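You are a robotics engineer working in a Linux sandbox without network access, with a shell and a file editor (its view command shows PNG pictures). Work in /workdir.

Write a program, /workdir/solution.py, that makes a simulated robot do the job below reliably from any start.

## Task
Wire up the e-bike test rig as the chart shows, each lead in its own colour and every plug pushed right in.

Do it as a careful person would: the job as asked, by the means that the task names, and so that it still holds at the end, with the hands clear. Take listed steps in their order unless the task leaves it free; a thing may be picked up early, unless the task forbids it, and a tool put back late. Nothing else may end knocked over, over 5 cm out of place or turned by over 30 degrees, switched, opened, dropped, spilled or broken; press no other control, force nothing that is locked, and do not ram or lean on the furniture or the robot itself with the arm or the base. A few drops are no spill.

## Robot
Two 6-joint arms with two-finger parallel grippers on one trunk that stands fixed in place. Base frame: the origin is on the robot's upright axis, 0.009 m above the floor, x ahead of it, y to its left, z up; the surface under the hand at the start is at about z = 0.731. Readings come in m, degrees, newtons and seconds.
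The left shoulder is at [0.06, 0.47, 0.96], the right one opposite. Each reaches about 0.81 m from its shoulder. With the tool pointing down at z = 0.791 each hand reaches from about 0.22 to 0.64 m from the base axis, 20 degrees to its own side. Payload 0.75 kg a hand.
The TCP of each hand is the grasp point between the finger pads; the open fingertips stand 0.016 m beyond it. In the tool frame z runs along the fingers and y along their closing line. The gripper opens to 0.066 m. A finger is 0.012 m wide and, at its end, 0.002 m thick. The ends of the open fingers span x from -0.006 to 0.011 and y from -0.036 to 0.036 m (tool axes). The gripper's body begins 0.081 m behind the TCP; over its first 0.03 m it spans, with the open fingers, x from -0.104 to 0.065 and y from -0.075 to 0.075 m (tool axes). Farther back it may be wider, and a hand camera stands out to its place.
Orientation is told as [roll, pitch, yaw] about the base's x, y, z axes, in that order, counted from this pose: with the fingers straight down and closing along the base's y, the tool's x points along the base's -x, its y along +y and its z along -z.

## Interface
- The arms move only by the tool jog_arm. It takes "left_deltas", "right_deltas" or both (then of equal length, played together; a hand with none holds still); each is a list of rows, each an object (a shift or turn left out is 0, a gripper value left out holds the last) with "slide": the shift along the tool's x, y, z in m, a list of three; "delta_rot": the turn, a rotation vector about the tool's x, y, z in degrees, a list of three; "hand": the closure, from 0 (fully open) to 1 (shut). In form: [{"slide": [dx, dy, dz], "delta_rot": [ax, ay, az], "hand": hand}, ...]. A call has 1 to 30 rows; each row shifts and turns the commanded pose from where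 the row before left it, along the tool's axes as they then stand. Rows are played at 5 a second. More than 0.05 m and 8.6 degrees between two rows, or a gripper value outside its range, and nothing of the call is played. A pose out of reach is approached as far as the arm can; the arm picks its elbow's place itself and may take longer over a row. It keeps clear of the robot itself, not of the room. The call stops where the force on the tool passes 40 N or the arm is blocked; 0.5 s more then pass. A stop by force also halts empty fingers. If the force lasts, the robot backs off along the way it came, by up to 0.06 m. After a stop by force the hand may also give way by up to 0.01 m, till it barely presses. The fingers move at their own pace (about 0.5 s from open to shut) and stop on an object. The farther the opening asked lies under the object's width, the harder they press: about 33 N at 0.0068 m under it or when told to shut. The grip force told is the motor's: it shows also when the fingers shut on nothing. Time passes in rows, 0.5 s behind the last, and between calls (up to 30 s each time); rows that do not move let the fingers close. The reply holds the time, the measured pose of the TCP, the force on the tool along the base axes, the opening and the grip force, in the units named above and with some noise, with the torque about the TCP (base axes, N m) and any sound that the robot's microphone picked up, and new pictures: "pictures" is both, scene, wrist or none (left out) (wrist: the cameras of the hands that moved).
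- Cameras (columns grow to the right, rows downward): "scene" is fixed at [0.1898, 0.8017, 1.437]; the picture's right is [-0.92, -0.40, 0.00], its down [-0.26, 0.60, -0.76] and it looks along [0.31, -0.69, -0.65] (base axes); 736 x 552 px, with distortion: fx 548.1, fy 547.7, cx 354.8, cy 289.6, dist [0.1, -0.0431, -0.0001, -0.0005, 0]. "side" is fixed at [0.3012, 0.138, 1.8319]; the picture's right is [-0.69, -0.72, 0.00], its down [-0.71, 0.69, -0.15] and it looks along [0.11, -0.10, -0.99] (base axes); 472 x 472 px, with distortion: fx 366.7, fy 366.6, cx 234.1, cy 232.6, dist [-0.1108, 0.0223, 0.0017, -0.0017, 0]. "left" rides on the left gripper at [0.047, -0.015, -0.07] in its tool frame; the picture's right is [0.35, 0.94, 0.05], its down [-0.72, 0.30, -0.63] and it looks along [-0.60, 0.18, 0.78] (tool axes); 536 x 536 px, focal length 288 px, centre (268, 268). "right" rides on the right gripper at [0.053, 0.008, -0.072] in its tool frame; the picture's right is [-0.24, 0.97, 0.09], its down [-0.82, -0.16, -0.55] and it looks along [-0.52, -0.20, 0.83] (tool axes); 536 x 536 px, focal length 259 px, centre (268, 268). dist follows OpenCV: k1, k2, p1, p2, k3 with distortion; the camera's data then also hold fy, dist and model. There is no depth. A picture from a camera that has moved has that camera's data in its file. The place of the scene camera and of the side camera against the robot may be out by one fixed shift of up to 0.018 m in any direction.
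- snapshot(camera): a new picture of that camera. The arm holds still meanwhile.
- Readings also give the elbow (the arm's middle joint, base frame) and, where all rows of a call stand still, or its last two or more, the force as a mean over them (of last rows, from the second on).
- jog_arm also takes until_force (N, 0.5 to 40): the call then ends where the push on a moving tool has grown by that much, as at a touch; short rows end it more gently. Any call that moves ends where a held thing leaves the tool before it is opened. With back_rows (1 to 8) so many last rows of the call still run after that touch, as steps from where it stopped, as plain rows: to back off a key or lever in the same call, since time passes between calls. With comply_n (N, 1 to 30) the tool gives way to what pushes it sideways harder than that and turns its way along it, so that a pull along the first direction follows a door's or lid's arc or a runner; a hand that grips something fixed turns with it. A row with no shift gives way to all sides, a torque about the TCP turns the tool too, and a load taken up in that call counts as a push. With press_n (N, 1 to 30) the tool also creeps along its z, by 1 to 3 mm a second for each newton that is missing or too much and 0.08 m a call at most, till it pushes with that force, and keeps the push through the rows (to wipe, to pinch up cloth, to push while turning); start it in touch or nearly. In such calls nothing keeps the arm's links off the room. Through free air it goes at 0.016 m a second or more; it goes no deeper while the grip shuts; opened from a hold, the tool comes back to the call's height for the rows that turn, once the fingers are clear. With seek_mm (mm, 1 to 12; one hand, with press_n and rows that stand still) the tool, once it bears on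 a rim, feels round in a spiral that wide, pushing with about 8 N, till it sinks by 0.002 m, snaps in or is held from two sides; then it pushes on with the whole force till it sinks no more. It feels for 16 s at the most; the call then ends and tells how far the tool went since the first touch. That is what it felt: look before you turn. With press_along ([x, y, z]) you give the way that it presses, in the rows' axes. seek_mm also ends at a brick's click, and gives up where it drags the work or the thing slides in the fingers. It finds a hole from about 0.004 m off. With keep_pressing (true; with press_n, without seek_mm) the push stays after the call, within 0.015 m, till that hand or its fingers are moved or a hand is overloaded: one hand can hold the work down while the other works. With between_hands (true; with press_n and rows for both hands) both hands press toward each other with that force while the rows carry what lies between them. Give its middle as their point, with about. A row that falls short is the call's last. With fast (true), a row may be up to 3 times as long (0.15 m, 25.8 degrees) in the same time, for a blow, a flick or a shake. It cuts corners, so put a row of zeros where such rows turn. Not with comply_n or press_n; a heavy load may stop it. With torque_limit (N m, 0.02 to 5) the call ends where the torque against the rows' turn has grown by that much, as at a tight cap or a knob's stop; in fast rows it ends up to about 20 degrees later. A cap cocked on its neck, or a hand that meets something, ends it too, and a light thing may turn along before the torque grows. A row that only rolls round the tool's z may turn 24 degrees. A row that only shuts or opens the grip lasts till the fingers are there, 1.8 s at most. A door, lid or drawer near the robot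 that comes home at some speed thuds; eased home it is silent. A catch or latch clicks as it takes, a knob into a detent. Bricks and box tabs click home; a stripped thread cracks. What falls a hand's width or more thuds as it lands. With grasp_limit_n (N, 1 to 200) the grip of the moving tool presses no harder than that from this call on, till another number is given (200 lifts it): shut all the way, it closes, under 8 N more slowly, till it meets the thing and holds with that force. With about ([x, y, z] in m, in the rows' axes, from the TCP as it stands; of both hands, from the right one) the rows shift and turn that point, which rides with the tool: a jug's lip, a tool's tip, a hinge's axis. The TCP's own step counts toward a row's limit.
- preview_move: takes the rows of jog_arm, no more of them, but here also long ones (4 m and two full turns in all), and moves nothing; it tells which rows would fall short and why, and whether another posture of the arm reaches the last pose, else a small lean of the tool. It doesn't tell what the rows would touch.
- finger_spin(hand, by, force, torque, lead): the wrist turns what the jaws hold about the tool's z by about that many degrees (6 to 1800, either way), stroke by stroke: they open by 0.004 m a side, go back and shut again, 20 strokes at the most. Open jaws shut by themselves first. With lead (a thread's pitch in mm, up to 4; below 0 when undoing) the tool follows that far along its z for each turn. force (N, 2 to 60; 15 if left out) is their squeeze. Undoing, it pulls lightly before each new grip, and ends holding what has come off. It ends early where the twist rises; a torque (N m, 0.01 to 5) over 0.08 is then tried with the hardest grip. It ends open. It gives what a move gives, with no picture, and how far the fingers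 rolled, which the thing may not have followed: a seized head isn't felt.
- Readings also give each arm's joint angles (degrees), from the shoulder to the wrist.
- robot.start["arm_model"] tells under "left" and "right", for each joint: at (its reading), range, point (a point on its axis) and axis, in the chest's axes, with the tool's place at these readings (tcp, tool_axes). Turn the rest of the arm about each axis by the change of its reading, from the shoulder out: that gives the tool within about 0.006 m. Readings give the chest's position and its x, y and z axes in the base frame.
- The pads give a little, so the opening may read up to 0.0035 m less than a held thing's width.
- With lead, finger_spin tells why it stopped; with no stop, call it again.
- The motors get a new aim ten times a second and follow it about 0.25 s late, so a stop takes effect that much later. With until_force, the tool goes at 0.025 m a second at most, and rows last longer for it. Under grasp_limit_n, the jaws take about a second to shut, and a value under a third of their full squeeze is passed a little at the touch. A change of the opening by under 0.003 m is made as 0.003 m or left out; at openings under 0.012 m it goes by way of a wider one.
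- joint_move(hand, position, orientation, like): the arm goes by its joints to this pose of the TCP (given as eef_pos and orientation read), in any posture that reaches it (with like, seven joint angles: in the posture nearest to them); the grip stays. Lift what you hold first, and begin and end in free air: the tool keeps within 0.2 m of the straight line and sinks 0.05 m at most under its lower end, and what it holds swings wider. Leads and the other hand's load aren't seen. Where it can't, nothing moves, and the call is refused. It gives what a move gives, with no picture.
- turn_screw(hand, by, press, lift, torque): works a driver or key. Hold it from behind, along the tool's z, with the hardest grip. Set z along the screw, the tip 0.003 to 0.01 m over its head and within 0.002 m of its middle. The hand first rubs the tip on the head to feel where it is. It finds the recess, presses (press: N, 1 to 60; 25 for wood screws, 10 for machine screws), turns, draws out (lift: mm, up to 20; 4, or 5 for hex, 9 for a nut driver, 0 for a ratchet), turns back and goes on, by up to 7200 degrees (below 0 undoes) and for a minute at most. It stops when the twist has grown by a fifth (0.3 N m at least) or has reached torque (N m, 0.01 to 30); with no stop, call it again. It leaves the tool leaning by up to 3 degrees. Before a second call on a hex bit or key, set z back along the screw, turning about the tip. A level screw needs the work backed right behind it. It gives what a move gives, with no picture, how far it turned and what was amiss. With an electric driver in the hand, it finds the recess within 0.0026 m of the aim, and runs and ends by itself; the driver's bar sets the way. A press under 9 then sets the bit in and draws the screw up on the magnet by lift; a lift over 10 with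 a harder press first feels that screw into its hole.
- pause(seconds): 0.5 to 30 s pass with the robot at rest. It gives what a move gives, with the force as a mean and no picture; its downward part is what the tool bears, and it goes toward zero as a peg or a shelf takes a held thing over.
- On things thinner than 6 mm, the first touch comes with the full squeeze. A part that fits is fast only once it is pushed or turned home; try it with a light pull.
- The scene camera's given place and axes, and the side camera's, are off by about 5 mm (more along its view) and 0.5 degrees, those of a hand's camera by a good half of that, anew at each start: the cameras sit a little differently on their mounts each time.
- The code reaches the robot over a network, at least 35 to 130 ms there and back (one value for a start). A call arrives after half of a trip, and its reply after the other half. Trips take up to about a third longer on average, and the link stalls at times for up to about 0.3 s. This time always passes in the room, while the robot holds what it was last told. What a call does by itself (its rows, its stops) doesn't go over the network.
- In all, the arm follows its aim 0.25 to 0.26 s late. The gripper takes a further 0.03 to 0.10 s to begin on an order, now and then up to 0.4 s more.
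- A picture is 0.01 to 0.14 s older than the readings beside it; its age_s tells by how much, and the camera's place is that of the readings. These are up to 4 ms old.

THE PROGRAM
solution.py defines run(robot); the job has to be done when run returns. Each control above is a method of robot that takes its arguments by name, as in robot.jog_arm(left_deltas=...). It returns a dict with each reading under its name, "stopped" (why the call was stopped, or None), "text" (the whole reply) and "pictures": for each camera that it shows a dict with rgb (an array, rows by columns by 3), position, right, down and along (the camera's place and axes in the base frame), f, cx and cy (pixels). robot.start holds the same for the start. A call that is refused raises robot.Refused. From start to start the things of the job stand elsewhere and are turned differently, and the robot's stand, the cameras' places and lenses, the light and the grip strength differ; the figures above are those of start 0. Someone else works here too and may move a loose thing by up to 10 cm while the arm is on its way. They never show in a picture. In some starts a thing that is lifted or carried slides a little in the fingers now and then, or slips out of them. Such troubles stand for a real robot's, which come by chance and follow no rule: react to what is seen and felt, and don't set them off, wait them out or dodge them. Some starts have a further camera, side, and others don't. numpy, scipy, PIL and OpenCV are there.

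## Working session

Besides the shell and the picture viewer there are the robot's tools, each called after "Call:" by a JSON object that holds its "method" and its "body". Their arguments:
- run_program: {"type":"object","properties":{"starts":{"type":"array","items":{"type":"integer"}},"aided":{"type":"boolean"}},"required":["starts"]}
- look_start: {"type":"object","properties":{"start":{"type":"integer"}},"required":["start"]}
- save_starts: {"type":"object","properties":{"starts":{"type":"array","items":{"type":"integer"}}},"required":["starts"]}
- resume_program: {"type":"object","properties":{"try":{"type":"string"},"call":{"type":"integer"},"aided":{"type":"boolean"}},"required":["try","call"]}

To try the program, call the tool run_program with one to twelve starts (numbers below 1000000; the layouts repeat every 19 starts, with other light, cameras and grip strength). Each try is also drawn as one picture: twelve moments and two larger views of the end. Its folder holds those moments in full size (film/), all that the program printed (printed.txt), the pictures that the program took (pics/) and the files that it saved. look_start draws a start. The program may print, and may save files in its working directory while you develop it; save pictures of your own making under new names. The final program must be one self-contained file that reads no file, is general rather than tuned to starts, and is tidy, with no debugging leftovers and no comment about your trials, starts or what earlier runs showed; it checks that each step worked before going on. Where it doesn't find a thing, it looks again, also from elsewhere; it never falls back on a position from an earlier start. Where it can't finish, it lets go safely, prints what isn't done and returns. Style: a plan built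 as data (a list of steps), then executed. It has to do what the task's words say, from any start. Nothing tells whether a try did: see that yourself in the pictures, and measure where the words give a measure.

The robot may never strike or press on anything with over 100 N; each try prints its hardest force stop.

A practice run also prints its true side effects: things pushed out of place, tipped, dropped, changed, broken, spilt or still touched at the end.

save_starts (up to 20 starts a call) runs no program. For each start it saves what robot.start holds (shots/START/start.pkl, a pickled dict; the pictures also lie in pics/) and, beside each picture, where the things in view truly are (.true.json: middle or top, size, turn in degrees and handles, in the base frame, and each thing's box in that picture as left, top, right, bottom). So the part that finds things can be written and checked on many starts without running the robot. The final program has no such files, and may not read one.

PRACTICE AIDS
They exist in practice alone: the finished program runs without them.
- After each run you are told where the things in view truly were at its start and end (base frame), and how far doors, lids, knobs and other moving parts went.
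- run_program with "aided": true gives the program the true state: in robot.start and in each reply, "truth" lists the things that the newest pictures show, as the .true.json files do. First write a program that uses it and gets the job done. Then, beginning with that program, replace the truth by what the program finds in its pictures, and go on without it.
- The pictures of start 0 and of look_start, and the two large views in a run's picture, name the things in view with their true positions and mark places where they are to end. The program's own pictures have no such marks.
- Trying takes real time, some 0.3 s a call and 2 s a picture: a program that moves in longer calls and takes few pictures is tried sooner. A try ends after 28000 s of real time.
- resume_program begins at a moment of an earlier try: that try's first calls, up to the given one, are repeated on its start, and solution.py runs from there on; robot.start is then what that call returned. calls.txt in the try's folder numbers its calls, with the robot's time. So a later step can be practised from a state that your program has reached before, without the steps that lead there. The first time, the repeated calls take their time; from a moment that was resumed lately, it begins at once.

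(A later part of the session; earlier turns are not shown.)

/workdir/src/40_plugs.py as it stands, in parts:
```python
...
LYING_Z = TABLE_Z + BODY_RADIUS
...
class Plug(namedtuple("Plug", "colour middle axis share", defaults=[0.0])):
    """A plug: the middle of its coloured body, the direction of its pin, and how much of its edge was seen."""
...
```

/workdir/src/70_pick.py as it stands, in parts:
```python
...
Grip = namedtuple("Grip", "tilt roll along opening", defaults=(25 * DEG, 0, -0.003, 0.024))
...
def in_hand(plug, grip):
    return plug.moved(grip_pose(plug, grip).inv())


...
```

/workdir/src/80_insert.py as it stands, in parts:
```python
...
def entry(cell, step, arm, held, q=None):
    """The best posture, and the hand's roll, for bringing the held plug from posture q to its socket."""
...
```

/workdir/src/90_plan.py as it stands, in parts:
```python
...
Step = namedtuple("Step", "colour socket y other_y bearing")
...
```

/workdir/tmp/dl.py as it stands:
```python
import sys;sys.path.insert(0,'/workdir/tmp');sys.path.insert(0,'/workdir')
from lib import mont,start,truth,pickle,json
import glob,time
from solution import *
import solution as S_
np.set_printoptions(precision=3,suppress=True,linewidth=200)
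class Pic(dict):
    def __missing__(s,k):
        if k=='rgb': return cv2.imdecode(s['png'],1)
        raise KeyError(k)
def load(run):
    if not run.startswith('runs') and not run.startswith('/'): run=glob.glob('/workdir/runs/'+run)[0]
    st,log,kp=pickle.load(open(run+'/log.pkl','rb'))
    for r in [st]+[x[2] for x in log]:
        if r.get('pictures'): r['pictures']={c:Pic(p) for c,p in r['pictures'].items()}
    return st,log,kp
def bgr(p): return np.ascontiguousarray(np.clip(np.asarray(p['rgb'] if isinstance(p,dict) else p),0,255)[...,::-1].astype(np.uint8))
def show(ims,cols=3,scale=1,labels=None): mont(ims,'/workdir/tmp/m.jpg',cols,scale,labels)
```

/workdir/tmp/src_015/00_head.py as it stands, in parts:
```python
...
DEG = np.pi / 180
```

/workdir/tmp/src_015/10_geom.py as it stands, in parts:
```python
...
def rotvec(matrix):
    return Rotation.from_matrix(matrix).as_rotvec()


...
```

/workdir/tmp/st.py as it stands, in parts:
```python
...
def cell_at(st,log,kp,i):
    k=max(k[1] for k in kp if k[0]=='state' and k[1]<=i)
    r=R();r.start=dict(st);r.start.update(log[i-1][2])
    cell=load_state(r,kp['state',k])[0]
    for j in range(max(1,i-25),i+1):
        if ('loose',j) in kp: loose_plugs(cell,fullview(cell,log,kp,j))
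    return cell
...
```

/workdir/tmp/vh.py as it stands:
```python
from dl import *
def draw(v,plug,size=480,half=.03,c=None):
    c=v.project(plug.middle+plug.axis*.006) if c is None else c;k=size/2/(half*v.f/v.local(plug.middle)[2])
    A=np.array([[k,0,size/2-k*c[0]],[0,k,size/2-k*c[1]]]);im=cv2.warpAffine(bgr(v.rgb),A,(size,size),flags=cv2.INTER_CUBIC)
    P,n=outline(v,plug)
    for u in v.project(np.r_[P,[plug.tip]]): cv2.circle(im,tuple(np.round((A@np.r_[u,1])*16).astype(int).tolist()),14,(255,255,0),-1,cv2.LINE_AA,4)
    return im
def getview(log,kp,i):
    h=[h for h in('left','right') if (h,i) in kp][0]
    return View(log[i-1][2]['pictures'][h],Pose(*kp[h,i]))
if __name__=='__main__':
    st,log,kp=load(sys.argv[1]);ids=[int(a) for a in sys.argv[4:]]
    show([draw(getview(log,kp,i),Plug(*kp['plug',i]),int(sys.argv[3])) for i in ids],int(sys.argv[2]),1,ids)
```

```bash
cd /workdir; cat src/70_pick* src/80_insert* src/90_plan*
```

```text
# ------------------------------------------------- picking up and putting down

# How to take a lying plug: the hand's lean, the fingers' place along the body and their opening.
Grip = namedtuple("Grip", "tilt roll along opening", defaults=(25 * DEG, 0, -0.003, 0.024))
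HOVER_OPENING = 0.036
LEG = 0.19  # a lead is a springy U; this is the length of each of its two fairly stiff legs
CORD_ALONG = -0.02  # a grip farther back than this takes the plug by its cord


def grip_pose(plug, grip):
    """The hand round the lying plug, with its lowest fingertip on the table."""
    R = attitude(plug.heading, grip.tilt, grip.roll)
    overlap = (BODY_RADIUS - np.abs(R[2, :2]) @ (0.007, BODY_RADIUS)) / -R[2, 2]
    middle = plug.middle - np.clip(plug.middle[2] - LYING_Z, -0.003, 0.003) * Z
    return Pose(middle + grip.along * plug.axis - R @ (0.001, 0, FINGERTIP - overlap), R)


def in_hand(plug, grip):
    return plug.moved(grip_pose(plug, grip).inv())


def tightness(room):
    return (max(0.008 - room, 0) / 0.003) ** 2


def descents(cell, arm, pose, plug, opening):
    """The postures from which the hand can be lowered to this pose at a plug on the table."""
    hover = pose.shifted(0.07 * Z - 0.03 * direction(plug.heading))
    for strain, q, _ in arm.postures(pose, hover):
        room = min(clearance(pose, opening, cell.filled), clearance(hover, HOVER_OPENING, cell.filled))
        if room > 0:
            yield Choice(strain + tightness(room), q)


def straightened(cell, plug, grip):
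    """The plug as it would lie if its cord ran straight to it from where this grip takes hold."""
    if grip.along > CORD_ALONG:
        return plug
    cord = cv2.GaussianBlur(np.float32(cell.leads == COLOURS.index(plug.colour)), (0, 0), 1.5)
    point, heading = plug.middle + CORD_ALONG * plug.axis, plug.heading
    point[2], bends = LYING_Z, np.linspace(-0.7, 0.7, 21)
    for _ in range(round((CORD_ALONG - grip.along) / 0.01)):
        probes = point - direction(heading + bends)[:, None] * np.linspace(0.005, 0.025, 9)[:, None]
        heading += bends[np.argmax(on_grid(cord, probes).mean(axis=1) - 0.1 * bends ** 2)]
        point = point - 0.01 * direction(heading)
    return Plug(plug.colour, point - grip.along * direction(heading), direction(heading))


def crowding(cell, plug, grip):
    """The cost of the leads that lie where the fingers come down for this grip."""
    offsets = GRID[cell.leads >= 0] - plug.middle
    ahead, aside = offsets @ direction(plug.heading), np.abs(offsets @ direction(plug.heading + np.pi / 2))
    own = (cell.leads[cell.leads >= 0] == COLOURS.index(plug.colour)) & (aside < BODY_RADIUS + 0.0025)
    under = (np.abs(ahead - grip.along - 0.002) < 0.009) & (aside < grip.opening / 2 + 0.004)
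    return 6 * np.sum(under & ~own) * (GRID_STEP / 0.01) ** 2


def free_grip(cell, plug, grip):
    """The grip with the fingers placed where the leads are least in their way."""
    def cost(other):
        room = clearance(grip_pose(plug, other), other.opening, cell.filled)
        return (crowding(cell, plug, other) + tightness(room)
                + ((other.along - grip.along) / 0.005) ** 2 + (grip.opening - other.opening) / 0.01)

    return min((grip._replace(along=grip.along + shift, opening=min(grip.opening, opening))
                for shift, opening in product((-0.005, -0.0025, 0, 0.0025, 0.005), (1, 0.02))), key=cost)


def grips_plug(arm):
    return 0.009 < arm.width < 0.0145


def see_held(arm, view, trust=1.0):
    """Find the held plug in the hand's view. Returns it in the rig frame.

    One view tells its distance and pitch only roughly; a small change of these is trusted by this much.
    """
    def edges(_, plug):
        points, normals = upper_edges(view, plug)
        camera_side = view.tool.R[:, 1] * np.sign(arm.seat.p[1])
        shown = ((points - plug.middle) @ camera_side < 0.0045) | past_fingers(view, points)
        return points[shown], normals[shown]

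    if not grips_plug(arm):
        raise Setback("the fingers hold no plug")
    known = arm.held._replace(axis=unit(arm.held.axis * (1, 0, 1)))
    seen = clearest(fit_plug(view, known.shifted(slip * known.axis).moved(view.tool),
                             (0.004, 0.002, 0.003, 0.006, 0.2), 0.003, edges)
                    for slip in (0, -0.004, 0.004, -0.008, 0.008)).moved(view.tool.inv())
    trace("held", seen.share, seen.middle * 1e3, seen.axis / DEG, "tip", seen.moved(view.tool).tip * 1e3, seen.moved(view.tool).axis[1:] / DEG, "w", arm.width * 1e3)
    keep("plug", tuple(seen.moved(view.tool)))
    if seen.share < 0.52:
        raise Setback("the plug does not lie right in the fingers")
    if seen.axis @ known.axis > np.cos(12 * DEG) and np.linalg.norm(seen.middle - known.middle) < 0.006:
        ray = unit(seen.middle - arm.seat.p)
        seen = Plug(seen.colour, seen.middle + (1 - trust) * ray * ((known.middle - seen.middle) @ ray),
                    unit(seen.axis + (1 - trust) * (known.axis - seen.axis)))
    arm.held = seen
    return seen.moved(view.tool)


def lower(cell, arm, pose, **manner):
    """From above, set the fingertips gently down on the table in this pose."""
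    cell.move(arm, pose.shifted(0.05 * Z), pose.shifted(0.018 * Z), pace=0.4, **manner)
    free = arm.force[2]
    for rise in (0.004, 0, -0.003):
        path = straight_path(arm, [pose.shifted(rise * Z)])
        cell.play(arm, arm.rows(arm.commands(path), 0.15) + [STILL])
        trace("lower", arm.tool.minus(pose) * MMDEG, arm.force)
        if arm.force[2] > free + 7:
            break


def pick_up(cell, arm, plug, grip):
    """Close the fingers on the plug or its cord, and lift it."""
    plug = straightened(cell, plug, grip)
    grip = free_grip(cell, plug, grip)
    pose = grip_pose(plug, grip)
    lower(cell, arm, pose, opening=grip.opening)
    arm.held, arm.taken = in_hand(plug, grip), plug
    cell.play(arm, [{"hand": 1}, STILL])
    trace("grasp", grip.along * 1e3, grip.opening * 1e3, arm.width * 1e3)
    by_cord = grip.along < CORD_ALONG
    if not (by_cord or grips_plug(arm)):
        raise Setback("the fingers did not get the plug")
    lift = (CARRY_Z - plug.middle[2]) * Z - 0.015 * direction(plug.heading)
    return cell.move(arm, pose.shifted(lift), pace=0.3, look=True)


def laying_pose(held, spot, roll=0.0):
    """The hand's pose that puts the held plug where the spot plug is."""
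    R = attitude(0, np.arctan2(held.axis[2], held.axis[0]))
    R = about(Z, spot.heading) @ about(X, roll) @ turn(np.cross(R @ held.axis, X)) @ R
    return Pose(spot.middle - R @ held.middle, R)


def resting_spots(cell, plug):
    """Ways for this plug to lie elsewhere, each pointing as its lead would hold it there."""
    middles = GRID[110:280:10, 160:850:10].reshape(-1, 3)
    bends = plug.middle - LEG * plug.axis - np.outer(0.3 * apart(middles, plug.middle), X)
    bends[:, 2] = LYING_Z
    slack = np.ones(len(middles), bool)
    for anchor in cell.anchors(plug.colour):
        slack = apart(middles, anchor) < 1.55 * LEG
        for _ in range(20):
            bends = anchor + 0.85 * LEG * unit(middles + LEG * unit(bends - middles) - anchor)
    return [Plug(plug.colour, middle, axis) for middle, axis in zip(middles[slack], unit(middles - bends)[slack])]


def twisting(step, q0, heading0, q1, heading1):
    """The cost of turning a held plug from one posture and heading to another.

    Turned the wrong way round, it would put a loop into its lead.
    """
    wanted = wrap(heading1 - step.bearing) - wrap(heading0 - step.bearing)
    looped = abs(winding(q0, q1) - wanted) > np.pi
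    return 25 * looped + (winding(q0, q1) / (130 * DEG)) ** 2 + 0.5 * (q0[4] * q1[4] < 0)


def lean(grip):
    return ((grip.tilt - Grip().tilt) / (12 * DEG)) ** 2 + (grip.roll / (10 * DEG)) ** 2


def parking(cell, step, arm, held, q, start):
    """The best free spot for a plug taken up at start, from which an arm can take it to the step's socket."""
    takers = [(entry(cell, step, taker, in_hand(start, grip)).cost + lean(grip), taker, grip)
              for taker, grip in product(cell.arms, (Grip(tilt * DEG) for tilt in (19, 31, 37)))]
    takers = [taker for taker in takers if taker[0] < np.inf]
    others = (cell.leads >= 0) & (cell.leads != COLOURS.index(held.colour))
    free = cv2.distanceTransform(np.uint8(~others), cv2.DIST_L2, 3) * GRID_STEP
    spots = []
    for spot in resting_spots(cell, start):
        room = on_grid(free, spot.middle + np.outer((-0.03, -0.008, 0.008, 0.02), spot.axis)[None])
        tight = np.maximum(1 - room / (0.01, 0.025, 0.025, 0.012), 0).sum()
        spots.append(Choice(2 * tight + 4 * apart(spot.middle, start.middle) + 3 * abs(spot.middle[1] - step.y)
                            + 0.3 * spot.heading ** 2 + ((spot.middle[0] + 0.13) / 0.06) ** 2, what=spot))
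    best, heading = Choice(), held.moved(arm.tool_at(q)).heading
    for cost, _, spot in sorted(spots, key=lambda choice: choice.cost):
        if all(cost + onward >= best.cost for onward, _, _ in takers):
            break
        for laying in descents(cell, arm, laying_pose(held, spot), spot, Grip().opening):
            laid = cost + laying.cost + twisting(step, q, heading, laying.q, spot.heading)
            for onward, taker, grip in takers:
                if laid + onward < best.cost:
                    taking = cheapest(descents(cell, taker, grip_pose(spot, grip), spot, grip.opening))
                    if taking.cost < np.inf:
                        onward = lean(grip) + entry(cell, step, taker, in_hand(spot, grip), taking.q).cost
                        best = cheapest([best, Choice(laid + taking.cost + onward, laying.q, spot)])
    return best


def ease_off(cell, arm):
    """Take the push off the hand."""
    with suppress(Setback):
        cell.play(arm, arm.rows([arm.at_ease()], 0.25))


def let_go(cell, arm):
    ease_off(cell, arm)
    arm.held = None
    cell.play(arm, [{"hand": closure(Grip().opening)}])


def put_down(cell, step, arm):
    """Lay the held plug on a free spot, from which it can be taken to the step's socket."""
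    choice = parking(cell, step, arm, arm.held, arm.q, arm.taken)
    cell.travel(arm, choice, pace=0.7)
    trace("park", choice.cost, choice.what.middle * 1e3, choice.what.heading / DEG, choice.q / DEG)
    pose = laying_pose(arm.held, choice.what)
    lower(cell, arm, pose.shifted(0.002 * Z))
    cell.hints[arm.held.colour] = pose.p[1]
    let_go(cell, arm)
    cell.move(arm, pose.shifted(0.06 * Z), pace=0.3)


# ----------------------------------------------------------------- plugging in

MOUTH_DEPTH = 0.0008  # from here on the socket holds the pin's tip from the sides
TAPER_DEPTH = 0.0017  # a pin that stops short of this has missed the socket
STAYING_DEPTH = 0.005  # from here on a plug stays in the socket by itself
HOME_DEPTH = PIN_LENGTH - 0.0007
PUSH_STEP, FORCE_STEP, FORCE_LIMIT = 0.0012, 1.5, 33


def socket_pose(held, y, depth, roll, rise=0.0):
    """The hand's pose that puts the held plug's pin this deep into the socket at y."""
    return laying_pose(held, plugged(held.colour, y, depth), roll).shifted(rise * Z)


def entry(cell, step, arm, held, q=None):
    """The best posture, and the hand's roll, for bringing the held plug from posture q to its socket."""
    best = Choice()
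    for roll in np.array([0, -7, 7, -14, 14, -21, 21, -28, 28]) * DEG:
        home, rolled = socket_pose(held, step.y, PIN_LENGTH, roll), (roll / (12 * DEG)) ** 2
        if rolled >= best.cost:
            break
        for strain, first, _ in arm.postures(home, socket_pose(held, step.y, -0.04, roll, CARRY_Z)):
            if clearance(home, Grip().opening, cell.filled.keys() - {step.y}) > 0.001:
                twist = 0 if q is None else twisting(step, q, held.moved(arm.tool_at(q)).heading, first, 0)
                best = cheapest([best, Choice(strain + rolled + twist, first, roll)])
    return best


def push(cell, arm, plug, y, roll, rise=0.0):
    """Push the held plug, last seen as given, straight on into the socket. Returns whether it snapped.

    The arm is soft and the plug pivots easily in the fingers. So the hand goes in short steps, is
    steered back onto the socket's axis after each, and pushes harder only while the plug sticks.
    """
    held = plug.moved(arm.tool.inv())
    lead, force, aim = arm.command.minus(arm.reading), 0.0, plug.tip[0]
    deepest, idle, since_snap = aim, 0, 0
    for _ in range(60):
        plug = held.moved(arm.tool)
        depth = plug.tip[0]
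        deepest, idle = (depth, 0) if depth > deepest + 0.0005 else (deepest, idle + 1)
        missed = depth < TAPER_DEPTH and (force > 5 or idle > 9)
        trace("push", force, plug.tip * 1e3 - y * 1e3 * Y, arm.rig.R.T @ arm.force, lead[:3] * 1e3)
        if missed or depth > PIN_LENGTH + 0.001 or since_snap > 2 or -arm.force @ arm.rig.R[:, 0] > FORCE_LIMIT:
            break
        height = rise * np.interp(depth, (0.003, 0.006), (1, 0.4))
        off_axis, stride = (plug.middle - (0, y, height)) * (0, 1, 1), PUSH_STEP
        if depth < MOUTH_DEPTH:
            lead[:3] += 0.5 * arm.rig.R @ (max(aim - depth, 0) * X - off_axis)
            stride *= 0.4 if np.linalg.norm(off_axis) > 0.0008 - 0.2 * depth else 1
        else:
            lead[:3] -= 0.5 * arm.rig.R @ (off_axis - off_axis.clip(-0.0005, 0.0005))
            force += FORCE_STEP * (aim - depth > 0.0005)
        aim = min(aim + 0.0005, depth) + stride
        target = arm.linkage.forward(arm.joints_for(socket_pose(held, y, aim, roll, height), arm.q))[0]
        reply = cell.play(arm, arm.rows([target.plus(lead + arm.give(held.tip, force * X))], 0.15))
        since_snap += since_snap > 0 or "snap" in str(reply.get("heard"))
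    return since_snap > 0


def depth_seen(view, step):
    """How deep a plug of the step's colour is in its socket; zero if the view shows none there."""
    plug = clearest(fit_plug(view, plugged(step.colour, step.y, depth), (0.004, 0.001, 0.0007, 0.03, 0.02), 0.003)
                    for depth in (PIN_LENGTH, STAYING_DEPTH))
    trace("seen", step.colour, step.y, plug.share, plug.tip * 1e3 - step.y * 1e3 * Y, plug.axis[1:] / DEG)
    keep("plug", tuple(plug))
    return max(plug.tip[0], 0) if plug.share > 0.5 and abs(plug.tip[1] - step.y) < 0.003 else 0


def leave(cell, step, arm):
    """Leave the held plug in the socket, draw the hand back and see that the plug is right in."""
    cell.filled[step.y] = step.colour
    let_go(cell, arm)
    view = cell.move(arm, arm.tool.shifted(0.045 * Z - 0.025 * X), pace=0.3, look=True)
    if depth_seen(view, step) < HOME_DEPTH:
        raise Setback("the plug is not right in")


def plug_in(cell, step, arm):
    """Take the held plug to its socket, push it in and leave it there. After a miss, aim higher or lower."""
    choice = entry(cell, step, arm, arm.held, arm.q)
    see_held(arm, cell.travel(arm, choice, pace=0.7, look=True), trust=0.6)
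    y, roll = step.y, choice.what
    trace("entry", choice.cost, roll / DEG, choice.q / DEG)
    for rise in (0.0003, 0.0025, -0.002, 0.0045):
        cell.move(arm, socket_pose(arm.held, y, -0.026, roll, rise + 0.006),
                  socket_pose(arm.held, y, -0.014, roll, rise + 0.003), pace=0.25)
        view = cell.move(arm, socket_pose(arm.held, y, -0.007, roll, rise + 0.001), pace=0.08, look=True)
        plug, snapped = see_held(arm, view, trust=0.3), False
        with suppress(Setback):
            snapped = push(cell, arm, plug, y, roll, rise)
        if not snapped:
            plug = see_held(arm, cell.view(arm, cell.play(arm, [STILL], look=True), learn=False), trust=0.4)
        if snapped or plug.tip[0] > STAYING_DEPTH:
            return leave(cell, step, arm)
        ease_off(cell, arm)
        cell.move(arm, arm.tool.shifted(-0.02 * X), pace=0.15)
    raise Setback("the plug did not go into the socket")


def press_home(cell, step):
    """Look closely at a plug that was left in its socket; if need be, take hold of it and push it home."""
    holds = [in_hand(plugged(step.colour, step.y), Grip(tilt * DEG, along=-0.006)) for tilt in (25, 35)]
    choice, arm, held = min(((entry(cell, step, arm, held), arm, held) for arm, held in product(cell.arms, holds)),
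                            key=lambda way: way[0].cost)
    y, roll = step.y, choice.what
    depth = depth_seen(cell.travel(arm, choice, opening=Grip().opening, look=True), step)
    if not depth:
        del cell.filled[y]
        cell.hints[step.colour] = y
        raise Setback("the plug has come out of the socket")
    if depth < HOME_DEPTH:
        cell.move(arm, socket_pose(held, y, depth - 0.012, roll, 0.012), pace=0.25)
        cell.move(arm, socket_pose(held, y, depth, roll), pace=0.08)
        arm.held = held
        with suppress(Setback):
            view = cell.view(arm, cell.play(arm, [{"hand": 1}, STILL], look=True), learn=False)
            plug = plugged(step.colour, y, see_held(arm, view).tip[0])
            push(cell, arm, plug, y, roll)
        leave(cell, step, arm)


# -------------------------------------------------------------------- the plan

# One plug to put in. The lead's other end goes to other_y. The plug may be turned by up to
# half a turn either way from the heading called bearing without putting a loop into its lead.
Step = namedtuple("Step", "colour socket y other_y bearing")
Pick = namedtuple("Pick", "arm grip direct")  # if not direct, the plug is first laid down elsewhere
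DETOUR_COST = 5
FIRM_GRIPS = [Grip(tilt * DEG, roll * DEG) for tilt, roll in product((25, 19, 31, 12, 37), (0, -9, 9))]
LEANS = [(tilt * DEG, roll * DEG) for tilt, roll in product((25, 12, 0, 35), (0, -10, 10, -20, 20, -28, 28))]
BODY_HOLDS = ((-0.003, 0.024), (-0.003, 0.02))
CORD_HOLDS = ((-0.04, 0.018), (-0.06, 0.02), (-0.09, 0.022), (-0.12, 0.022))


def lead_heading(plugs):
    return np.angle(sum(np.exp(1j * plug.heading) for plug in plugs))


def end_for(step, plugs):
    """The lead's left-hand plug goes to the left one of its sockets, so that the lead does not kink."""
    left = direction(lead_heading(plugs) + np.pi / 2)
    return max(plugs, key=lambda plug: plug.middle @ left * (step.y - step.other_y))


def choose_pick(cell, step, plug, by_cord):
    """With which hand and how to take the plug for this step."""
    def picks(arm, grips, direct):
        target = straightened(cell, plug, grips[0])
        hold = 0.5 * crowding(cell, target, grips[0]) + 3 * (target is not plug) - 60 * grips[0].along
        for grip in grips:
            for strain, q, _ in descents(cell, arm, grip_pose(target, grip), target, grip.opening):
                yield Choice(hold + strain + lean(grip) + DETOUR_COST * (not direct), q, Pick(arm, grip, direct))

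    def with_rest(choice):
        arm, grip, direct = choice.what
        target = straightened(cell, plug, grip)
        held = in_hand(target, grip)
        rest = entry(cell, step, arm, held, choice.q) if direct else parking(cell, step, arm, held, choice.q, target)
        return choice._replace(cost=choice.cost + rest.cost)

    choices, best = [], Choice()
    for arm in cell.arms:
        choices += [] if by_cord else picks(arm, FIRM_GRIPS, True)
        choices.append(cheapest(choice for hold in CORD_HOLDS + (() if by_cord else BODY_HOLDS)
                                for choice in picks(arm, [Grip(*leaning, *hold) for leaning in LEANS], False)))
    for choice in sorted(choices, key=lambda choice: choice.cost):
        if choice.cost < best.cost:
            best = cheapest([best, with_rest(choice)])
    if best.cost == np.inf:
        raise Setback("no hand can take the plug where it lies")
    trace("pick", best.cost, best.what.arm.side, plug.middle * 1e3, plug.heading / DEG, np.array(best.what.grip[:3]) / (DEG, DEG, 1e-3), best.what.direct, best.q / DEG)
    return best


def fetch(cell, step, by_cord):
    """Pick up the plug for this step, after a close look at it. Returns how it was taken."""
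    plugs = []
    for _ in range(3):
        plugs = plugs or find_plugs(cell, step.colour)
        expected = end_for(step, plugs)
        cell.hints[step.colour] = expected.middle[1]
        choice = choose_pick(cell, step, expected, by_cord)
        arm, grip, direct = choice.what
        view = cell.travel(arm, choice, opening=HOVER_OPENING, look=True)
        plugs = [plug for plug in loose_plugs(cell, view)
                 if plug.colour == step.colour and apart(plug.middle, expected.middle) < 0.03]
        plug = min(plugs, key=lambda plug: apart(plug.middle, expected.middle), default=expected)
        if (plugs or by_cord) and apart(plug.middle, expected.middle) < 0.016 and apart(plug.axis, expected.axis) < 0.3:
            view = pick_up(cell, arm, plug, grip)
            if direct:
                see_held(arm, view)
            return choice.what
        plugs = plugs and [plug]
    raise Setback("the plug was not where it had been seen")


def connect(cell, step, by_cord):
    """Bring a plug to the step's socket, by way of the table if it lies badly or has to change hands."""
    if step.y in cell.filled:
        return press_home(cell, step)
    for _ in range(3):
        pick = fetch(cell, step, by_cord)
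        if pick.direct:
            cell.hints[step.colour] = np.clip(cell.hints[step.colour], step.y - 1.5 * LEG, step.y + 1.5 * LEG)
            return plug_in(cell, step, pick.arm)
        put_down(cell, step, pick.arm)
        by_cord = False
    raise Setback("the plug could not be brought within reach of the socket")


def free_hands(cell, step):
    """After a setback, lay down what a hand still holds."""
    for arm in cell.arms:
        if arm.held and arm.width > 0.001 and arm.tool(arm.held.middle)[2] > LYING_Z + 0.015:
            with suppress(Setback):
                ease_off(cell, arm)
                cell.move(arm, arm.tool.shifted(-np.clip(arm.tool.p[0] + 0.06, 0, 0.04) * X), pace=0.2)
                put_down(cell, step, arm)
        if arm.held:
            with suppress(Setback):
                let_go(cell, arm)


def carry_out(cell, step):
    """Try to do one step. A plug that keeps giving trouble is drawn into the open by its cord."""
    for by_cord in (False, False, True, False, False):
        try:
            trace("STEP", step)
            return connect(cell, step, by_cord)
        except Setback as setback:
            trace("SETBACK", setback)
            cell.troubles[step] = setback
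            free_hands(cell, step)


def inspect(cell, plan):
    """Look along the sockets. Returns the steps whose plugs are not seen to be right in."""
    done = set()
    for step in sorted(plan, key=lambda step: step.y):
        if step not in done and step.y in cell.filled:
            with suppress(Setback):
                view = cell.look_at((-0.01, step.y, 0), 0.25 * X - Z, 0.19, (-40, -20, 0, 20, 40, 160, 180, 200))
                done.update(near for near in plan
                            if abs(near.y - step.y) < 0.09 and depth_seen(view, near) >= HOME_DEPTH)
    return [step for step in plan if step not in done]


def make_plan(cell):
    """One step for each plug.

    Leads that lie nearest to the rig go first, so that none gets buried. Of each lead the plug
    on the rig's side goes first, so that the other one trails behind in the open.
    """
    find_rig(cell)
    ports = dict(zip(read_labels(cell), BLOCK_Y))
    chart = read_chart(cell)
    for arm in cell.arms:
        tune(cell, arm)
    plugs, leads = [], []
    for y in (-0.29, 0, 0.29):
        with suppress(Setback):
            plugs = distinct(plugs + look_at_table(cell, y))
    for number, colour, port in chart:
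        ends = [plug for plug in plugs if plug.colour == colour][:2] or find_plugs(cell, colour)
        x, cell.hints[colour], _ = np.mean([plug.middle for plug in ends], axis=0)
        side = 1 if lead_heading(ends) > 0 else -1
        sockets = [(CONTROLLER_Y[NUMBERS.index(number)], f"controller {number}"), (ports[port], port)]
        (first_y, first), (second_y, second) = sorted(sockets)[::side]
        leads.append((-x, [Step(colour, first, first_y, second_y, 0),
                           Step(colour, second, second_y, first_y, side * 110 * DEG)]))
    return [step for _, steps in sorted(leads) for step in steps]


def run(robot):
    cell = Cell(robot)
    try:
        plan = make_plan(cell)
    except Setback as setback:
        print(f"Nothing is wired: {setback}.")
        return
    undone = plan
    for _ in range(3):
        for step in undone:
            carry_out(cell, step)
        undone = inspect(cell, plan)
        if not undone:
            break
    for arm in cell.arms:
        with suppress(Setback):
            cell.rest(arm)
    for step in undone:
        print(f"Not done: {step.colour} lead to {step.socket} ({cell.troubles.get(step, 'not seen right in')}).")
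    print(f"{len(plan) - len(undone)} of {len(plan)} plugs are right in.")
```

```bash
cd /workdir/tmp; cat t16.py; cat st.py; cat ed.py; cat tr.sh; ls ../runs; nproc; free -g
```

```text
from st import *
import io
S_._TRACE[0]=sys.stdout
def test(run,i,colour,y,oy,b,cord=False):
    st,log,kp=load(run);S_._TRACE[0]=io.StringIO();cell=cell_at(st,log,kp,i)
    j=max(k[1] for k in kp if k[0]=='loose' and k[1]<=i);S_._TRACE[0]=sys.stdout
    t=time.time();P=[p for p in loose_plugs(cell,fullview(cell,log,kp,j)) if p.colour==colour];t1=time.time()
    print('  ends',[(p.middle*1e3,round(p.heading/DEG)) for p in cord_ends(cell,colour)])
    step=Step(colour,'',y,oy,b*DEG)
    try: choose_pick(cell,step,end_for(step,P),cord)
    except Exception as e: print(repr(e))
    print('  t',round(t1-t,2),round(time.time()-t1,2))
test('015_start13',22,'blue',-.1848,-.1,0)
test('015_start13',510,'red',.3548,.06,0)
test('015_start13',551,'green',.2698,-.02,110)
test('015_start13',931,'red',.3548,.06,110)
test('015_start13',123,'yellow',.1848,.1,110)
test('015_start0',346,'yellow',.1848,.1,110)
test('015_start0',392,'purple',.02,-.27,0)
test('015_start3',588,'green',.27,-.02,110)
test('015_start3',586,'green',.27,-.02,110,True)
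test('015_start4',340,'purple',.02,-.27,0)
test('015_start3',149,'blue',-.1848,-.1,0)
from vh import *
S_._TRACE[0]=open('/dev/null','w')
class R:
    Refused=Exception
def cell_at(st,log,kp,i):
    k=max(k[1] for k in kp if k[0]=='state' and k[1]<=i)
    r=R();r.start=dict(st);r.start.update(log[i-1][2])
    cell=load_state(r,kp['state',k])[0]
    for j in range(max(1,i-25),i+1):
        if ('loose',j) in kp: loose_plugs(cell,fullview(cell,log,kp,j))
    return cell
def fullview(cell,log,kp,i):
    v=getview(log,kp,i);arm=cell.arms[('right',i) in kp];v.tool=v.pose@arm.seat.inv();return v
import os;os.chdir('/workdir')
def sub(f,*pairs):
    s=open(f).read()
    for a,b in zip(pairs[::2],pairs[1::2]):
        assert s.count(a)==1,(f,a,s.count(a));s=s.replace(a,b)
    open(f,'w').write(s)
def cut(f,a,b,new):
    s=open(f).read();i=s.index(a);j=s.index(b,i) if b else len(s);open(f,'w').write(s[:i]+new+s[j:])
#!/bin/bash
# tr.sh RUN from to [pattern]
awk -v a=${2:-0} -v b=${3:-99999} '{n=substr($1,2)+0; if(n>=a&&n<=b)print}' /workdir/runs/$1/trace.txt | grep -E "${4:-STEP|SETBACK|pick|park|seen}" | sed -E 's/([0-9])\.([0-9])[0-9]+/\1.\2/g; s/Step\(colour=//; s/, y=.*//; s/socket=//' | cut -c1-${5:-170}
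002_start0
003_start0
004_start0
005_start0
006_start1
006_start10
006_start13
006_start16
006_start2
006_start3
006_start4
006_start5
006_start6
006_start7
007_start1
007_start10
007_start13
007_start3
008_start0
008_start13
008_start16
008_start4
009_start0
010_start0
011_start0
012_start0
013_start0
013_start13
014_start0
015_start0
015_start13
015_start3
015_start4
2
               total        used        free      shared  buff/cache   available
Mem:               3           0           3           0           0           3
Swap:              0           0           0
```

```bash
cd /workdir; cat src/30_rig*; cat tmp/vt.py tmp/vc.py tmp/ve.py
```

```text
# ------------------------------------------------------------------- the rig

TABLE_Z = -0.035
CONTROLLER_Y = (2.5 - np.arange(6)) * 0.03992
BLOCK_Y = (0.3548, 0.2698, 0.1848, -0.1848, -0.2698, -0.3548)
CONTROLLER_TOP, BLOCK_TOP = 0.0344, 0.0284
SOCKET_DIAMETER = 0.0064
RIG_STEPS = ((0, 0.035), (0.06, 0.17), (0.19, 0.33))  # front and top of ports, handlebar and chart
PRINT_SHIFT = 0.00025 * Y
PORT_NAMES = ("BRAKE", "DISPLAY", "HEADLAMP", "HORN", "TAIL LAMP", "THROTTLE")


def aspect(text):
    """A text's advance width over its capital height."""
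    pen = lettering(text)[1]
    return (pen[-1] - pen[0]) / 100


def controller_marks():
    marks = text_marks("CONTROLLER  36 V", PRINT_SHIFT + (0.0519, 0, CONTROLLER_TOP), X,
                       0.1703, 0.013, 2)
    for number, y in enumerate(CONTROLLER_Y, 1):
        top, front = PRINT_SHIFT + (0.0168, y, CONTROLLER_TOP), PRINT_SHIFT + (0, y, 0.0218)
        marks += text_marks(str(number), top, X, 0.0202, 0.025, 1)
        marks += text_marks(str(number), front, Z, 0.015, 0.0185, 1)
    return marks


def socket_marks():
    return [disc_mark(y * Y, SOCKET_DIAMETER) for y in (*CONTROLLER_Y, *BLOCK_Y)]


def label_marks(name, y, letters):
    """A port's name as it would stand on the top and on the front of the block at y."""
    top, front = PRINT_SHIFT + (0.0181, y, BLOCK_TOP), PRINT_SHIFT + (0, y, 0.0189)
    wide = 0.0682
    narrow = min(wide, 0.012 * aspect(name))
    return (text_marks(name, top, X, wide, wide / aspect(name), letters)
            + text_marks(name, front, Z, narrow, narrow / aspect(name), letters))


def controller_front():
    """The controller's numbered sockets as one mark."""
    scale, width, height = 4000, 0.236, 0.042
    middle = 0.0135 * Z
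    image = np.zeros((int(height * scale), int(width * scale)), np.float32)
    for mark in controller_marks() + socket_marks()[:6]:
        if mark.middle[0] == 0:
            corner = (middle - mark.middle + (mark.across + mark.down) / 2)[1:]
            left, top = np.round((corner + (width / 2, height / 2)) * scale).astype(int)
            size = np.round(-(mark.across + mark.down)[1:] * scale).astype(int)
            piece = cv2.resize(mark.image - mark.image.max(), tuple(size.tolist()))
            image[top:top + size[1], left:left + size[0]] += piece
    return Mark(middle, -width * Y, -height * Z, cv2.GaussianBlur(image, (0, 0), 4))


def spot_rig(view):
    """The rig's pose in the base frame, in which the view is given, and how many marks agree."""
    front, camera, guesses = controller_front(), view.pose, []
    plain = view.grey
    paper = cv2.morphologyEx(plain, cv2.MORPH_CLOSE, np.ones((9, 9), np.uint8))
    view.grey = cv2.GaussianBlur((plain + 10) / (paper + 10), (0, 0), 0.8)
    for distance, yaw, roll in product(np.geomspace(0.2, 0.5, 14), (-8, 0, 8), (-3, 0, 3)):
        ahead = camera.p + distance * X - 0.2 * Z
        axes = turn(yaw * DEG * Z) @ turn(roll * DEG * X)
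        match = find_mark(view, Mark(ahead, axes @ front.across, axes @ front.down, front.image), (230, 60))
        if match:
            ray = view.rays(match.pixel)
            spot = camera.p + ray * ((ahead - camera.p) @ axes[:, 0]) / (ray @ axes[:, 0])
            guesses.append((match.score, Pose(spot - front.middle, axes)))
    view.grey, best = plain, (None, 0)
    for _, rig in sorted(guesses, key=lambda guess: -guess[0])[:8]:
        view.pose = rig.inv() @ camera
        agree, _ = register(view, controller_marks() + socket_marks(), view.pose,
                            np.diag([0.04, 0.04, 0.04, 0.07, 0.07, 0.15]) ** 2, (8, 8, 4, 2))
        if agree > best[1]:
            best = camera @ view.pose.inv(), agree
    view.pose = camera
    return best
from vh import *
def topim(log,kp,i,y0=-.45,y1=.45,k=.85):
    v=getview(log,kp,i);n=int((y1-y0)*1000*k);m=int(350*k)
    x,y=np.meshgrid(np.linspace(.04,-.31,m),np.linspace(y1,y0,n),indexing='ij');G=np.dstack([x,y,0*x+LYING_Z]);px=v.project(G)
    im=bgr(sample(v.rgb,px)*v.inside(px)[...,None]*1.25)
    for p in kp.get(('loose',i),[]):
        p=Plug(*p);f=lambda a:(int((y1-a[1])*1000*k),int((.04-a[0])*1000*k))
        cv2.circle(im,f(p.tip+p.axis*.004),2,(255,255,0),-1)
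    return im
if __name__=='__main__':
    st,log,kp=load(sys.argv[1]);ids=[int(a) for a in sys.argv[2:]]
    show([topim(log,kp,i) for i in ids],2,1,ids)
from vh import *
def crop(log,kp,i,p,half=.05,size=400):
    v=getview(log,kp,i);p=np.array([p[0],p[1],LYING_Z]);c=v.project(p);k=size/2/(half*v.f/v.local(p)[2])
    A=np.array([[k,0,size/2-k*c[0]],[0,k,size/2-k*c[1]]]);return cv2.warpAffine(bgr(v.rgb*1.3),A,(size,size),flags=cv2.INTER_CUBIC)
if __name__=='__main__':
    ims=[];lab=[]
    for a in sys.argv[1:]:
        if ',' not in a: st,log,kp=load(a);continue
        t=[int(x) for x in a.split(',')];ims.append(crop(log,kp,t[0],(t[1]/1e3,t[2]/1e3),(t[3] if len(t)>3 else 50)/1e3));lab.append(a)
    show(ims,4,1,lab)
from dl import *
ims=[];lab=[]
for run in sys.argv[1:]:
  for d in sorted(glob.glob('/workdir/runs/'+run)):
    im=cv2.imread(sorted(glob.glob(d+'/film/*'))[-1]);h,w=im.shape[:2];ims.append(cv2.resize(im[int(h*.2):,int(w*.1):int(w*.8)],(620,530),interpolation=cv2.INTER_CUBIC));lab.append(d.split('/')[-1])
show(ims,2 if len(ims)<5 else 3,1,lab)
```

```bash
cd /workdir/tmp; cat > t17.py <<'E'
from st import *
import io
np.set_printoptions(precision=1,suppress=True,linewidth=200)
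st,log,kp=load('015_start13');cell=cell_at(st,log,kp,551)
for a in cell.arms: print(a.side,a.rig.p*1e3,rotvec(a.rig.R)/DEG,a.zeros/DEG,a.linkage.low/DEG,a.linkage.high/DEG,a.linkage.shoulder, a.linkage.upper,a.linkage.fore,a.linkage.hand)
for y in (.3548,.2698,.1848,.1):
  for a in cell.arms:
    for tilt in (19,25,31,37,45):
        held=in_hand(Plug('green',np.array([-.1,0,LYING_Z]),X),Grip(tilt*DEG))
        e=entry(cell,Step('green','',y,0,0),a,held)
        print(y,a.side,tilt,round(e.cost,1),None if e.q is None else (e.q/DEG,round(e.what/DEG)))
E
python3 t17.py; ./tr.sh 015_start13 500 600 'STEP|SETBACK|pick|park|entry|seen|loose' 200
```

```text
left [ 631.1 -277.1  787.1] [ 0.   0.  -2.9] [-0.  -0.2 -0.2 -1.5 -0.1  2.6] [-175. -104.    2. -175. -105. -175.] [175.  70. 178. 175. 126. 175.] [0.1 0.5 1. ] 0.30587928991679053 0.30002608219953136 0.19973156986315385
right [ 647.  -272.8  787.8] [ 0.   0.  -2.1] [-0.  -0.3 -0.  -1.8 -1.6 -0.2] [-175. -104.    2. -175. -105. -175.] [175.  70. 178. 175. 126. 175.] [ 0.1 -0.5  1. ] 0.3058885254467712 0.30002176587707763 0.19981604039716128
0.3548 left 19 9.8 (array([-32.6,  49.3,  63.8, -19.8,  38.2, 156.3]), -28)
0.3548 left 25 6.1 (array([-36. ,  48.1,  65.7,  -2.6,  34.7, 142.3]), -21)
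0.3548 left 31 3.9 (array([-39.4,  47.9,  66.6,  16.1,  34. , 127.2]), -14)
0.3548 left 37 2.9 (array([-40.9,  46.4,  72. ,  29.9,  27.5, 113.5]), -14)
0.3548 left 45 2.0 (array([-44.4,  47.4,  73.3,  54.2,  30.7,  93.4]), -7)
0.3548 right 19 inf None
0.3548 right 25 inf None
0.3548 right 31 inf None
0.3548 right 37 inf None
0.3548 right 45 inf None
0.2698 left 19 inf None
0.2698 left 25 inf None
0.2698 left 31 inf None
0.2698 left 37 inf None
0.2698 left 45 inf None
0.2698 right 19 inf None
0.2698 right 25 inf None
0.2698 right 31 inf None
0.2698 right 37 inf None
0.2698 right 45 inf None
0.1848 left 19 inf None
0.1848 left 25 inf None
0.1848 left 31 inf None
0.1848 left 37 inf None
0.1848 left 45 inf None
0.1848 right 19 8.8 (array([  32.9,   48.8,   64.7,   19.3,   37.8, -151.4]), 28)
0.1848 right 25 5.7 (array([  36.3,   48.2,   65.3,    0.9,   36.3, -136.2]), 21)
0.1848 right 31 4.0 (array([  39.7,   48.6,   65.1,  -17. ,   37.6, -121.9]), 14)
0.1848 right 37 3.0 (array([  41.3,   47.3,   70.1,  -30.6,   32.3, -108.4]), 14)
0.1848 right 45 2.5 (array([ 44.8,  48.9,  70.3, -50.7,  36.8, -92.8]), 7)
0.1 left 19 inf None
0.1 left 25 inf None
0.1 left 31 inf None
0.1 left 37 inf None
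0.1 left 45 inf None
0.1 right 19 1.7 (array([  31.5,   45. ,   67.5,   -4.7,   50. , -141.6]), 7)
0.1 right 25 0.7 (array([  32.9,   42.4,   74.1,  -11.9,   41.8, -134.7]), 7)
0.1 right 31 0.4 (array([  36.3,   42.9,   75.1,  -27.4,   42.6, -122.8]), 0)
0.1 right 37 0.1 (array([  37.6,   41.5,   80.4,  -39.5,   37.3, -110.8]), 0)
0.1 right 45 0.0 (array([ 39.3,  40.8,  86.2, -60. ,  33.7, -90.2]), 0)
#509 seen purple -0.2 0.9 [9.6 -0.1 -1.4] [-1.3 -1.1]
#509 STEP 'red', 'BRAKE'
#510 loose red(-232,-307,-29.9,-91) red(-187,-308,-29.8,-82) blue(-71,-22,-27.7,79)
#510 SETBACK no hand can take the plug where it lies
#510 STEP 'red', 'BRAKE'
#511 loose blue(-69,-24,-32.4,79)
#512 loose blue(-69,-20,-32.4,80) red(-232,-307,-29.3,-91) red(-187,-309,-29.4,-83) yellow(-131,-95,-28.6,120)
#512 SETBACK no hand can take the plug where it lies
#512 STEP 'red', 'BRAKE'
#513 loose blue(-69,-24,-31.8,79)
#514 loose red(-232,-307,-29.0,-91) blue(-69,-20,-32.2,79) red(-187,-309,-28.9,-82) yellow(-131,-95,-28.7,121)
#514 SETBACK no hand can take the plug where it lies
#514 STEP 'red', 'BRAKE'
#515 loose blue(-69,-24,-31.8,79) yellow(-131,-97,-29.4,-59)
#516 loose red(-232,-307,-29.0,-91) blue(-69,-20,-32.3,80) red(-187,-309,-29.1,-82) yellow(-131,-95,-29.2,121)
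#516 SETBACK no hand can take the plug where it lies
#516 STEP 'red', 'controller 2'
#517 loose blue(-69,-24,-32.3,79)
#518 loose blue(-69,-20,-32.6,79) red(-232,-307,-29.3,-91) red(-187,-308,-28.5,-82) yellow(-131,-95,-29.3,121)
#518 pick 0.7 right [-232.2 -307.0 -29.2] -91.1 [25.0 0.0] True [3.6 16.1 119.3 -30.0 54.2 -61.6]
#519 loose red(-233,-306,-28.5,-91) red(-187,-308,-28.9,-82)
#524 entry 0.7 0.0 [31.3 40.9 76.9 -18.3 44.5 -133.6]
#549 seen red 0.0 1.0 [10.0 -0.0 1.0] [-1.1 0.2]
#549 STEP 'green', 'DISPLAY'
#551 loose green(-249,350,-33.5,103) green(-202,362,-32.5,-76)
#551 SETBACK no hand can take the plug where it lies
#551 STEP 'green', 'DISPLAY'
#552 loose green(-249,350,-34.1,102)
#554 loose red(-186,-121,-28.8,-89) blue(-70,-24,-30.1,80) green(-250,352,-31.8,102)
#555 loose red(-186,-121,-31.6,-90) blue(-69,-20,-31.8,79) yellow(-131,-95,-29.4,121)
#556 loose red(-186,-118,-32.2,-90) blue(-70,-21,-28.7,80)
#558 loose green(-249,351,-34.3,101)
#558 SETBACK no hand can take the plug where it lies
#558 STEP 'green', 'DISPLAY'
#559 loose green(-202,362,-32.3,104) green(-249,350,-33.1,101)
#559 SETBACK no hand can take the plug where it lies
#559 STEP 'green', 'DISPLAY'
#560 loose green(-249,350,-33.2,102) green(-202,362,-33.8,105)
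#560 SETBACK no hand can take the plug where it lies
#560 STEP 'green', 'controller 4'
#561 loose green(-201,362,-32.9,105) green(-249,351,-33.4,102)
#561 pick 17.6 right [-201.4 361.6 -32.8] 105.4 [25.0 -28.0] False [51.3 49.3 63.5 9.6 32.6 116.4]
#563 loose green(-248,351,-29.3,102) green(-200,362,-30.0,105)
#568 park 2.2 [-160.0 240.0 -28.6] 64.7 [41.0 39.1 77.5 16.9 42.3 147.5]
#574 loose green(-240,274,-31.5,76) green(-159,241,-30.9,63) blue(-70,-24,-29.6,80)
#574 pick 1.7 right [-159.3 241.0 -30.9] 63.2 [31.0 0.0] True [40.9 37.5 83.7 21.9 32.8 145.2]
#576 loose green(-159,243,-30.4,63) green(-241,277,-30.8,77)
#581 entry 1.4 0.0 [24.1 32.9 94.4 152.1 -26.4 50.2]
```

```bash
cd /workdir/tmp; ls ../shots | tr '\n' ' '; ls ../shots/13 ../shots/13/pics; python3 -c "
import json
for t in json.load(open('../shots/13/pics/000_scene.true.json')): print(t)
" | cut -c1-220 | head -30
```

```text
0 1 10 11 12 13 14 15 16 17 18 19 2 3 4 5 6 7 8 9 ../shots/13:
pics
start.pkl

../shots/13/pics:
000_left.json
000_left.png
000_left.true.json
000_right.json
000_right.png
000_right.true.json
000_scene.json
000_scene.png
000_scene.true.json
000_side.json
000_side.png
000_side.true.json
time_s
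things
```

```bash
cd /workdir/tmp; python3 -c "
import json
for t in json.load(open('../shots/13/pics/000_scene.true.json'))['things']: print(t)
" | cut -c1-200 | head -12
```

```text
{'name': 'yellow lead', 'centre': [0.532, -0.351, 0.752], 'corners': [[0.478, -0.263, 0.756], [0.54, -0.437, 0.752], [0.576, -0.416, 0.752], [0.524, -0.248, 0.756]], 'top_z': 0.756, 'box': [350, 301, 
{'name': 'yellow plug', 'centre': [0.471, -0.242, 0.756], 'size': [0.013, 0.012, 0.048], 'yaw': 19.0, 'tilt': 90, 'foot_top_z': [0.75, 0.763], 'box': [339, 295, 352, 312]}
{'name': 'yellow plug', 'centre': [0.517, -0.227, 0.756], 'size': [0.013, 0.012, 0.048], 'yaw': 28.0, 'tilt': 90, 'foot_top_z': [0.75, 0.763], 'box': [361, 287, 375, 303]}
{'name': 'red lead', 'centre': [0.422, -0.444, 0.752], 'corners': [[0.402, -0.361, 0.752], [0.398, -0.544, 0.756], [0.444, -0.546, 0.756], [0.44, -0.363, 0.752]], 'top_z': 0.756, 'box': [314, 351, 366
{'name': 'red plug', 'centre': [0.397, -0.566, 0.756], 'size': [0.013, 0.012, 0.048], 'yaw': 0.0, 'tilt': 90, 'foot_top_z': [0.749, 0.763], 'box': [329, 447, 342, 479]}
{'name': 'red plug', 'centre': [0.444, -0.567, 0.756], 'size': [0.013, 0.012, 0.048], 'yaw': 180.0, 'tilt': 90, 'foot_top_z': [0.749, 0.763], 'box': [362, 444, 376, 473]}
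{'name': 'purple lead', 'centre': [0.4, -0.515, 0.757], 'corners': [[0.339, -0.451, 0.752], [0.421, -0.613, 0.756], [0.476, -0.58, 0.757], [0.365, -0.439, 0.752]], 'top_z': 0.762, 'box': [283, 395, 39
{'name': 'purple plug', 'centre': [0.423, -0.635, 0.756], 'size': [0.013, 0.012, 0.048], 'yaw': -6.0, 'tilt': 90, 'foot_top_z': [0.75, 0.763], 'box': [357, 488, 373, 524]}
{'name': 'purple plug', 'centre': [0.491, -0.595, 0.756], 'size': [0.013, 0.012, 0.048], 'yaw': -143.0, 'tilt': 89, 'foot_top_z': [0.748, 0.764], 'box': [391, 458, 423, 480]}
{'name': 'green lead', 'centre': [0.445, -0.026, 0.752], 'corners': [[0.404, 0.069, 0.756], [0.437, -0.11, 0.752], [0.477, -0.105, 0.752], [0.451, 0.078, 0.756]], 'top_z': 0.756, 'box': [289, 214, 338
{'name': 'green plug', 'centre': [0.4, 0.091, 0.756], 'size': [0.013, 0.012, 0.048], 'yaw': 12.0, 'tilt': 90, 'foot_top_z': [0.75, 0.763], 'box': [284, 208, 292, 219]}
{'name': 'green plug', 'centre': [0.447, 0.099, 0.756], 'size': [0.013, 0.012, 0.048], 'yaw': 10.0, 'tilt': 90, 'foot_top_z': [0.75, 0.763], 'box': [303, 204, 312, 216]}
```

```bash
cd /workdir/tmp; python3 -c "
import json
for t in json.load(open('../shots/13/pics/000_scene.true.json'))['things']:
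  if 'plug' not in t['name'] and 'lead' not in t['name']: print(t)
for s in range(20):
  T=json.load(open(f'../shots/{s}/pics/000_scene.true.json'))['things']
  print(s,[(t['name'],t['centre'],t.get('yaw')) for t in T if 'controller' in t['name'] or 'rig' in t['name']])
" | cut -c1-200 | head -42
```

```text
0 []
1 []
2 []
3 []
4 []
5 []
6 []
7 []
8 []
9 []
10 []
11 []
12 []
13 []
14 []
15 []
16 []
17 []
18 []
19 []
```

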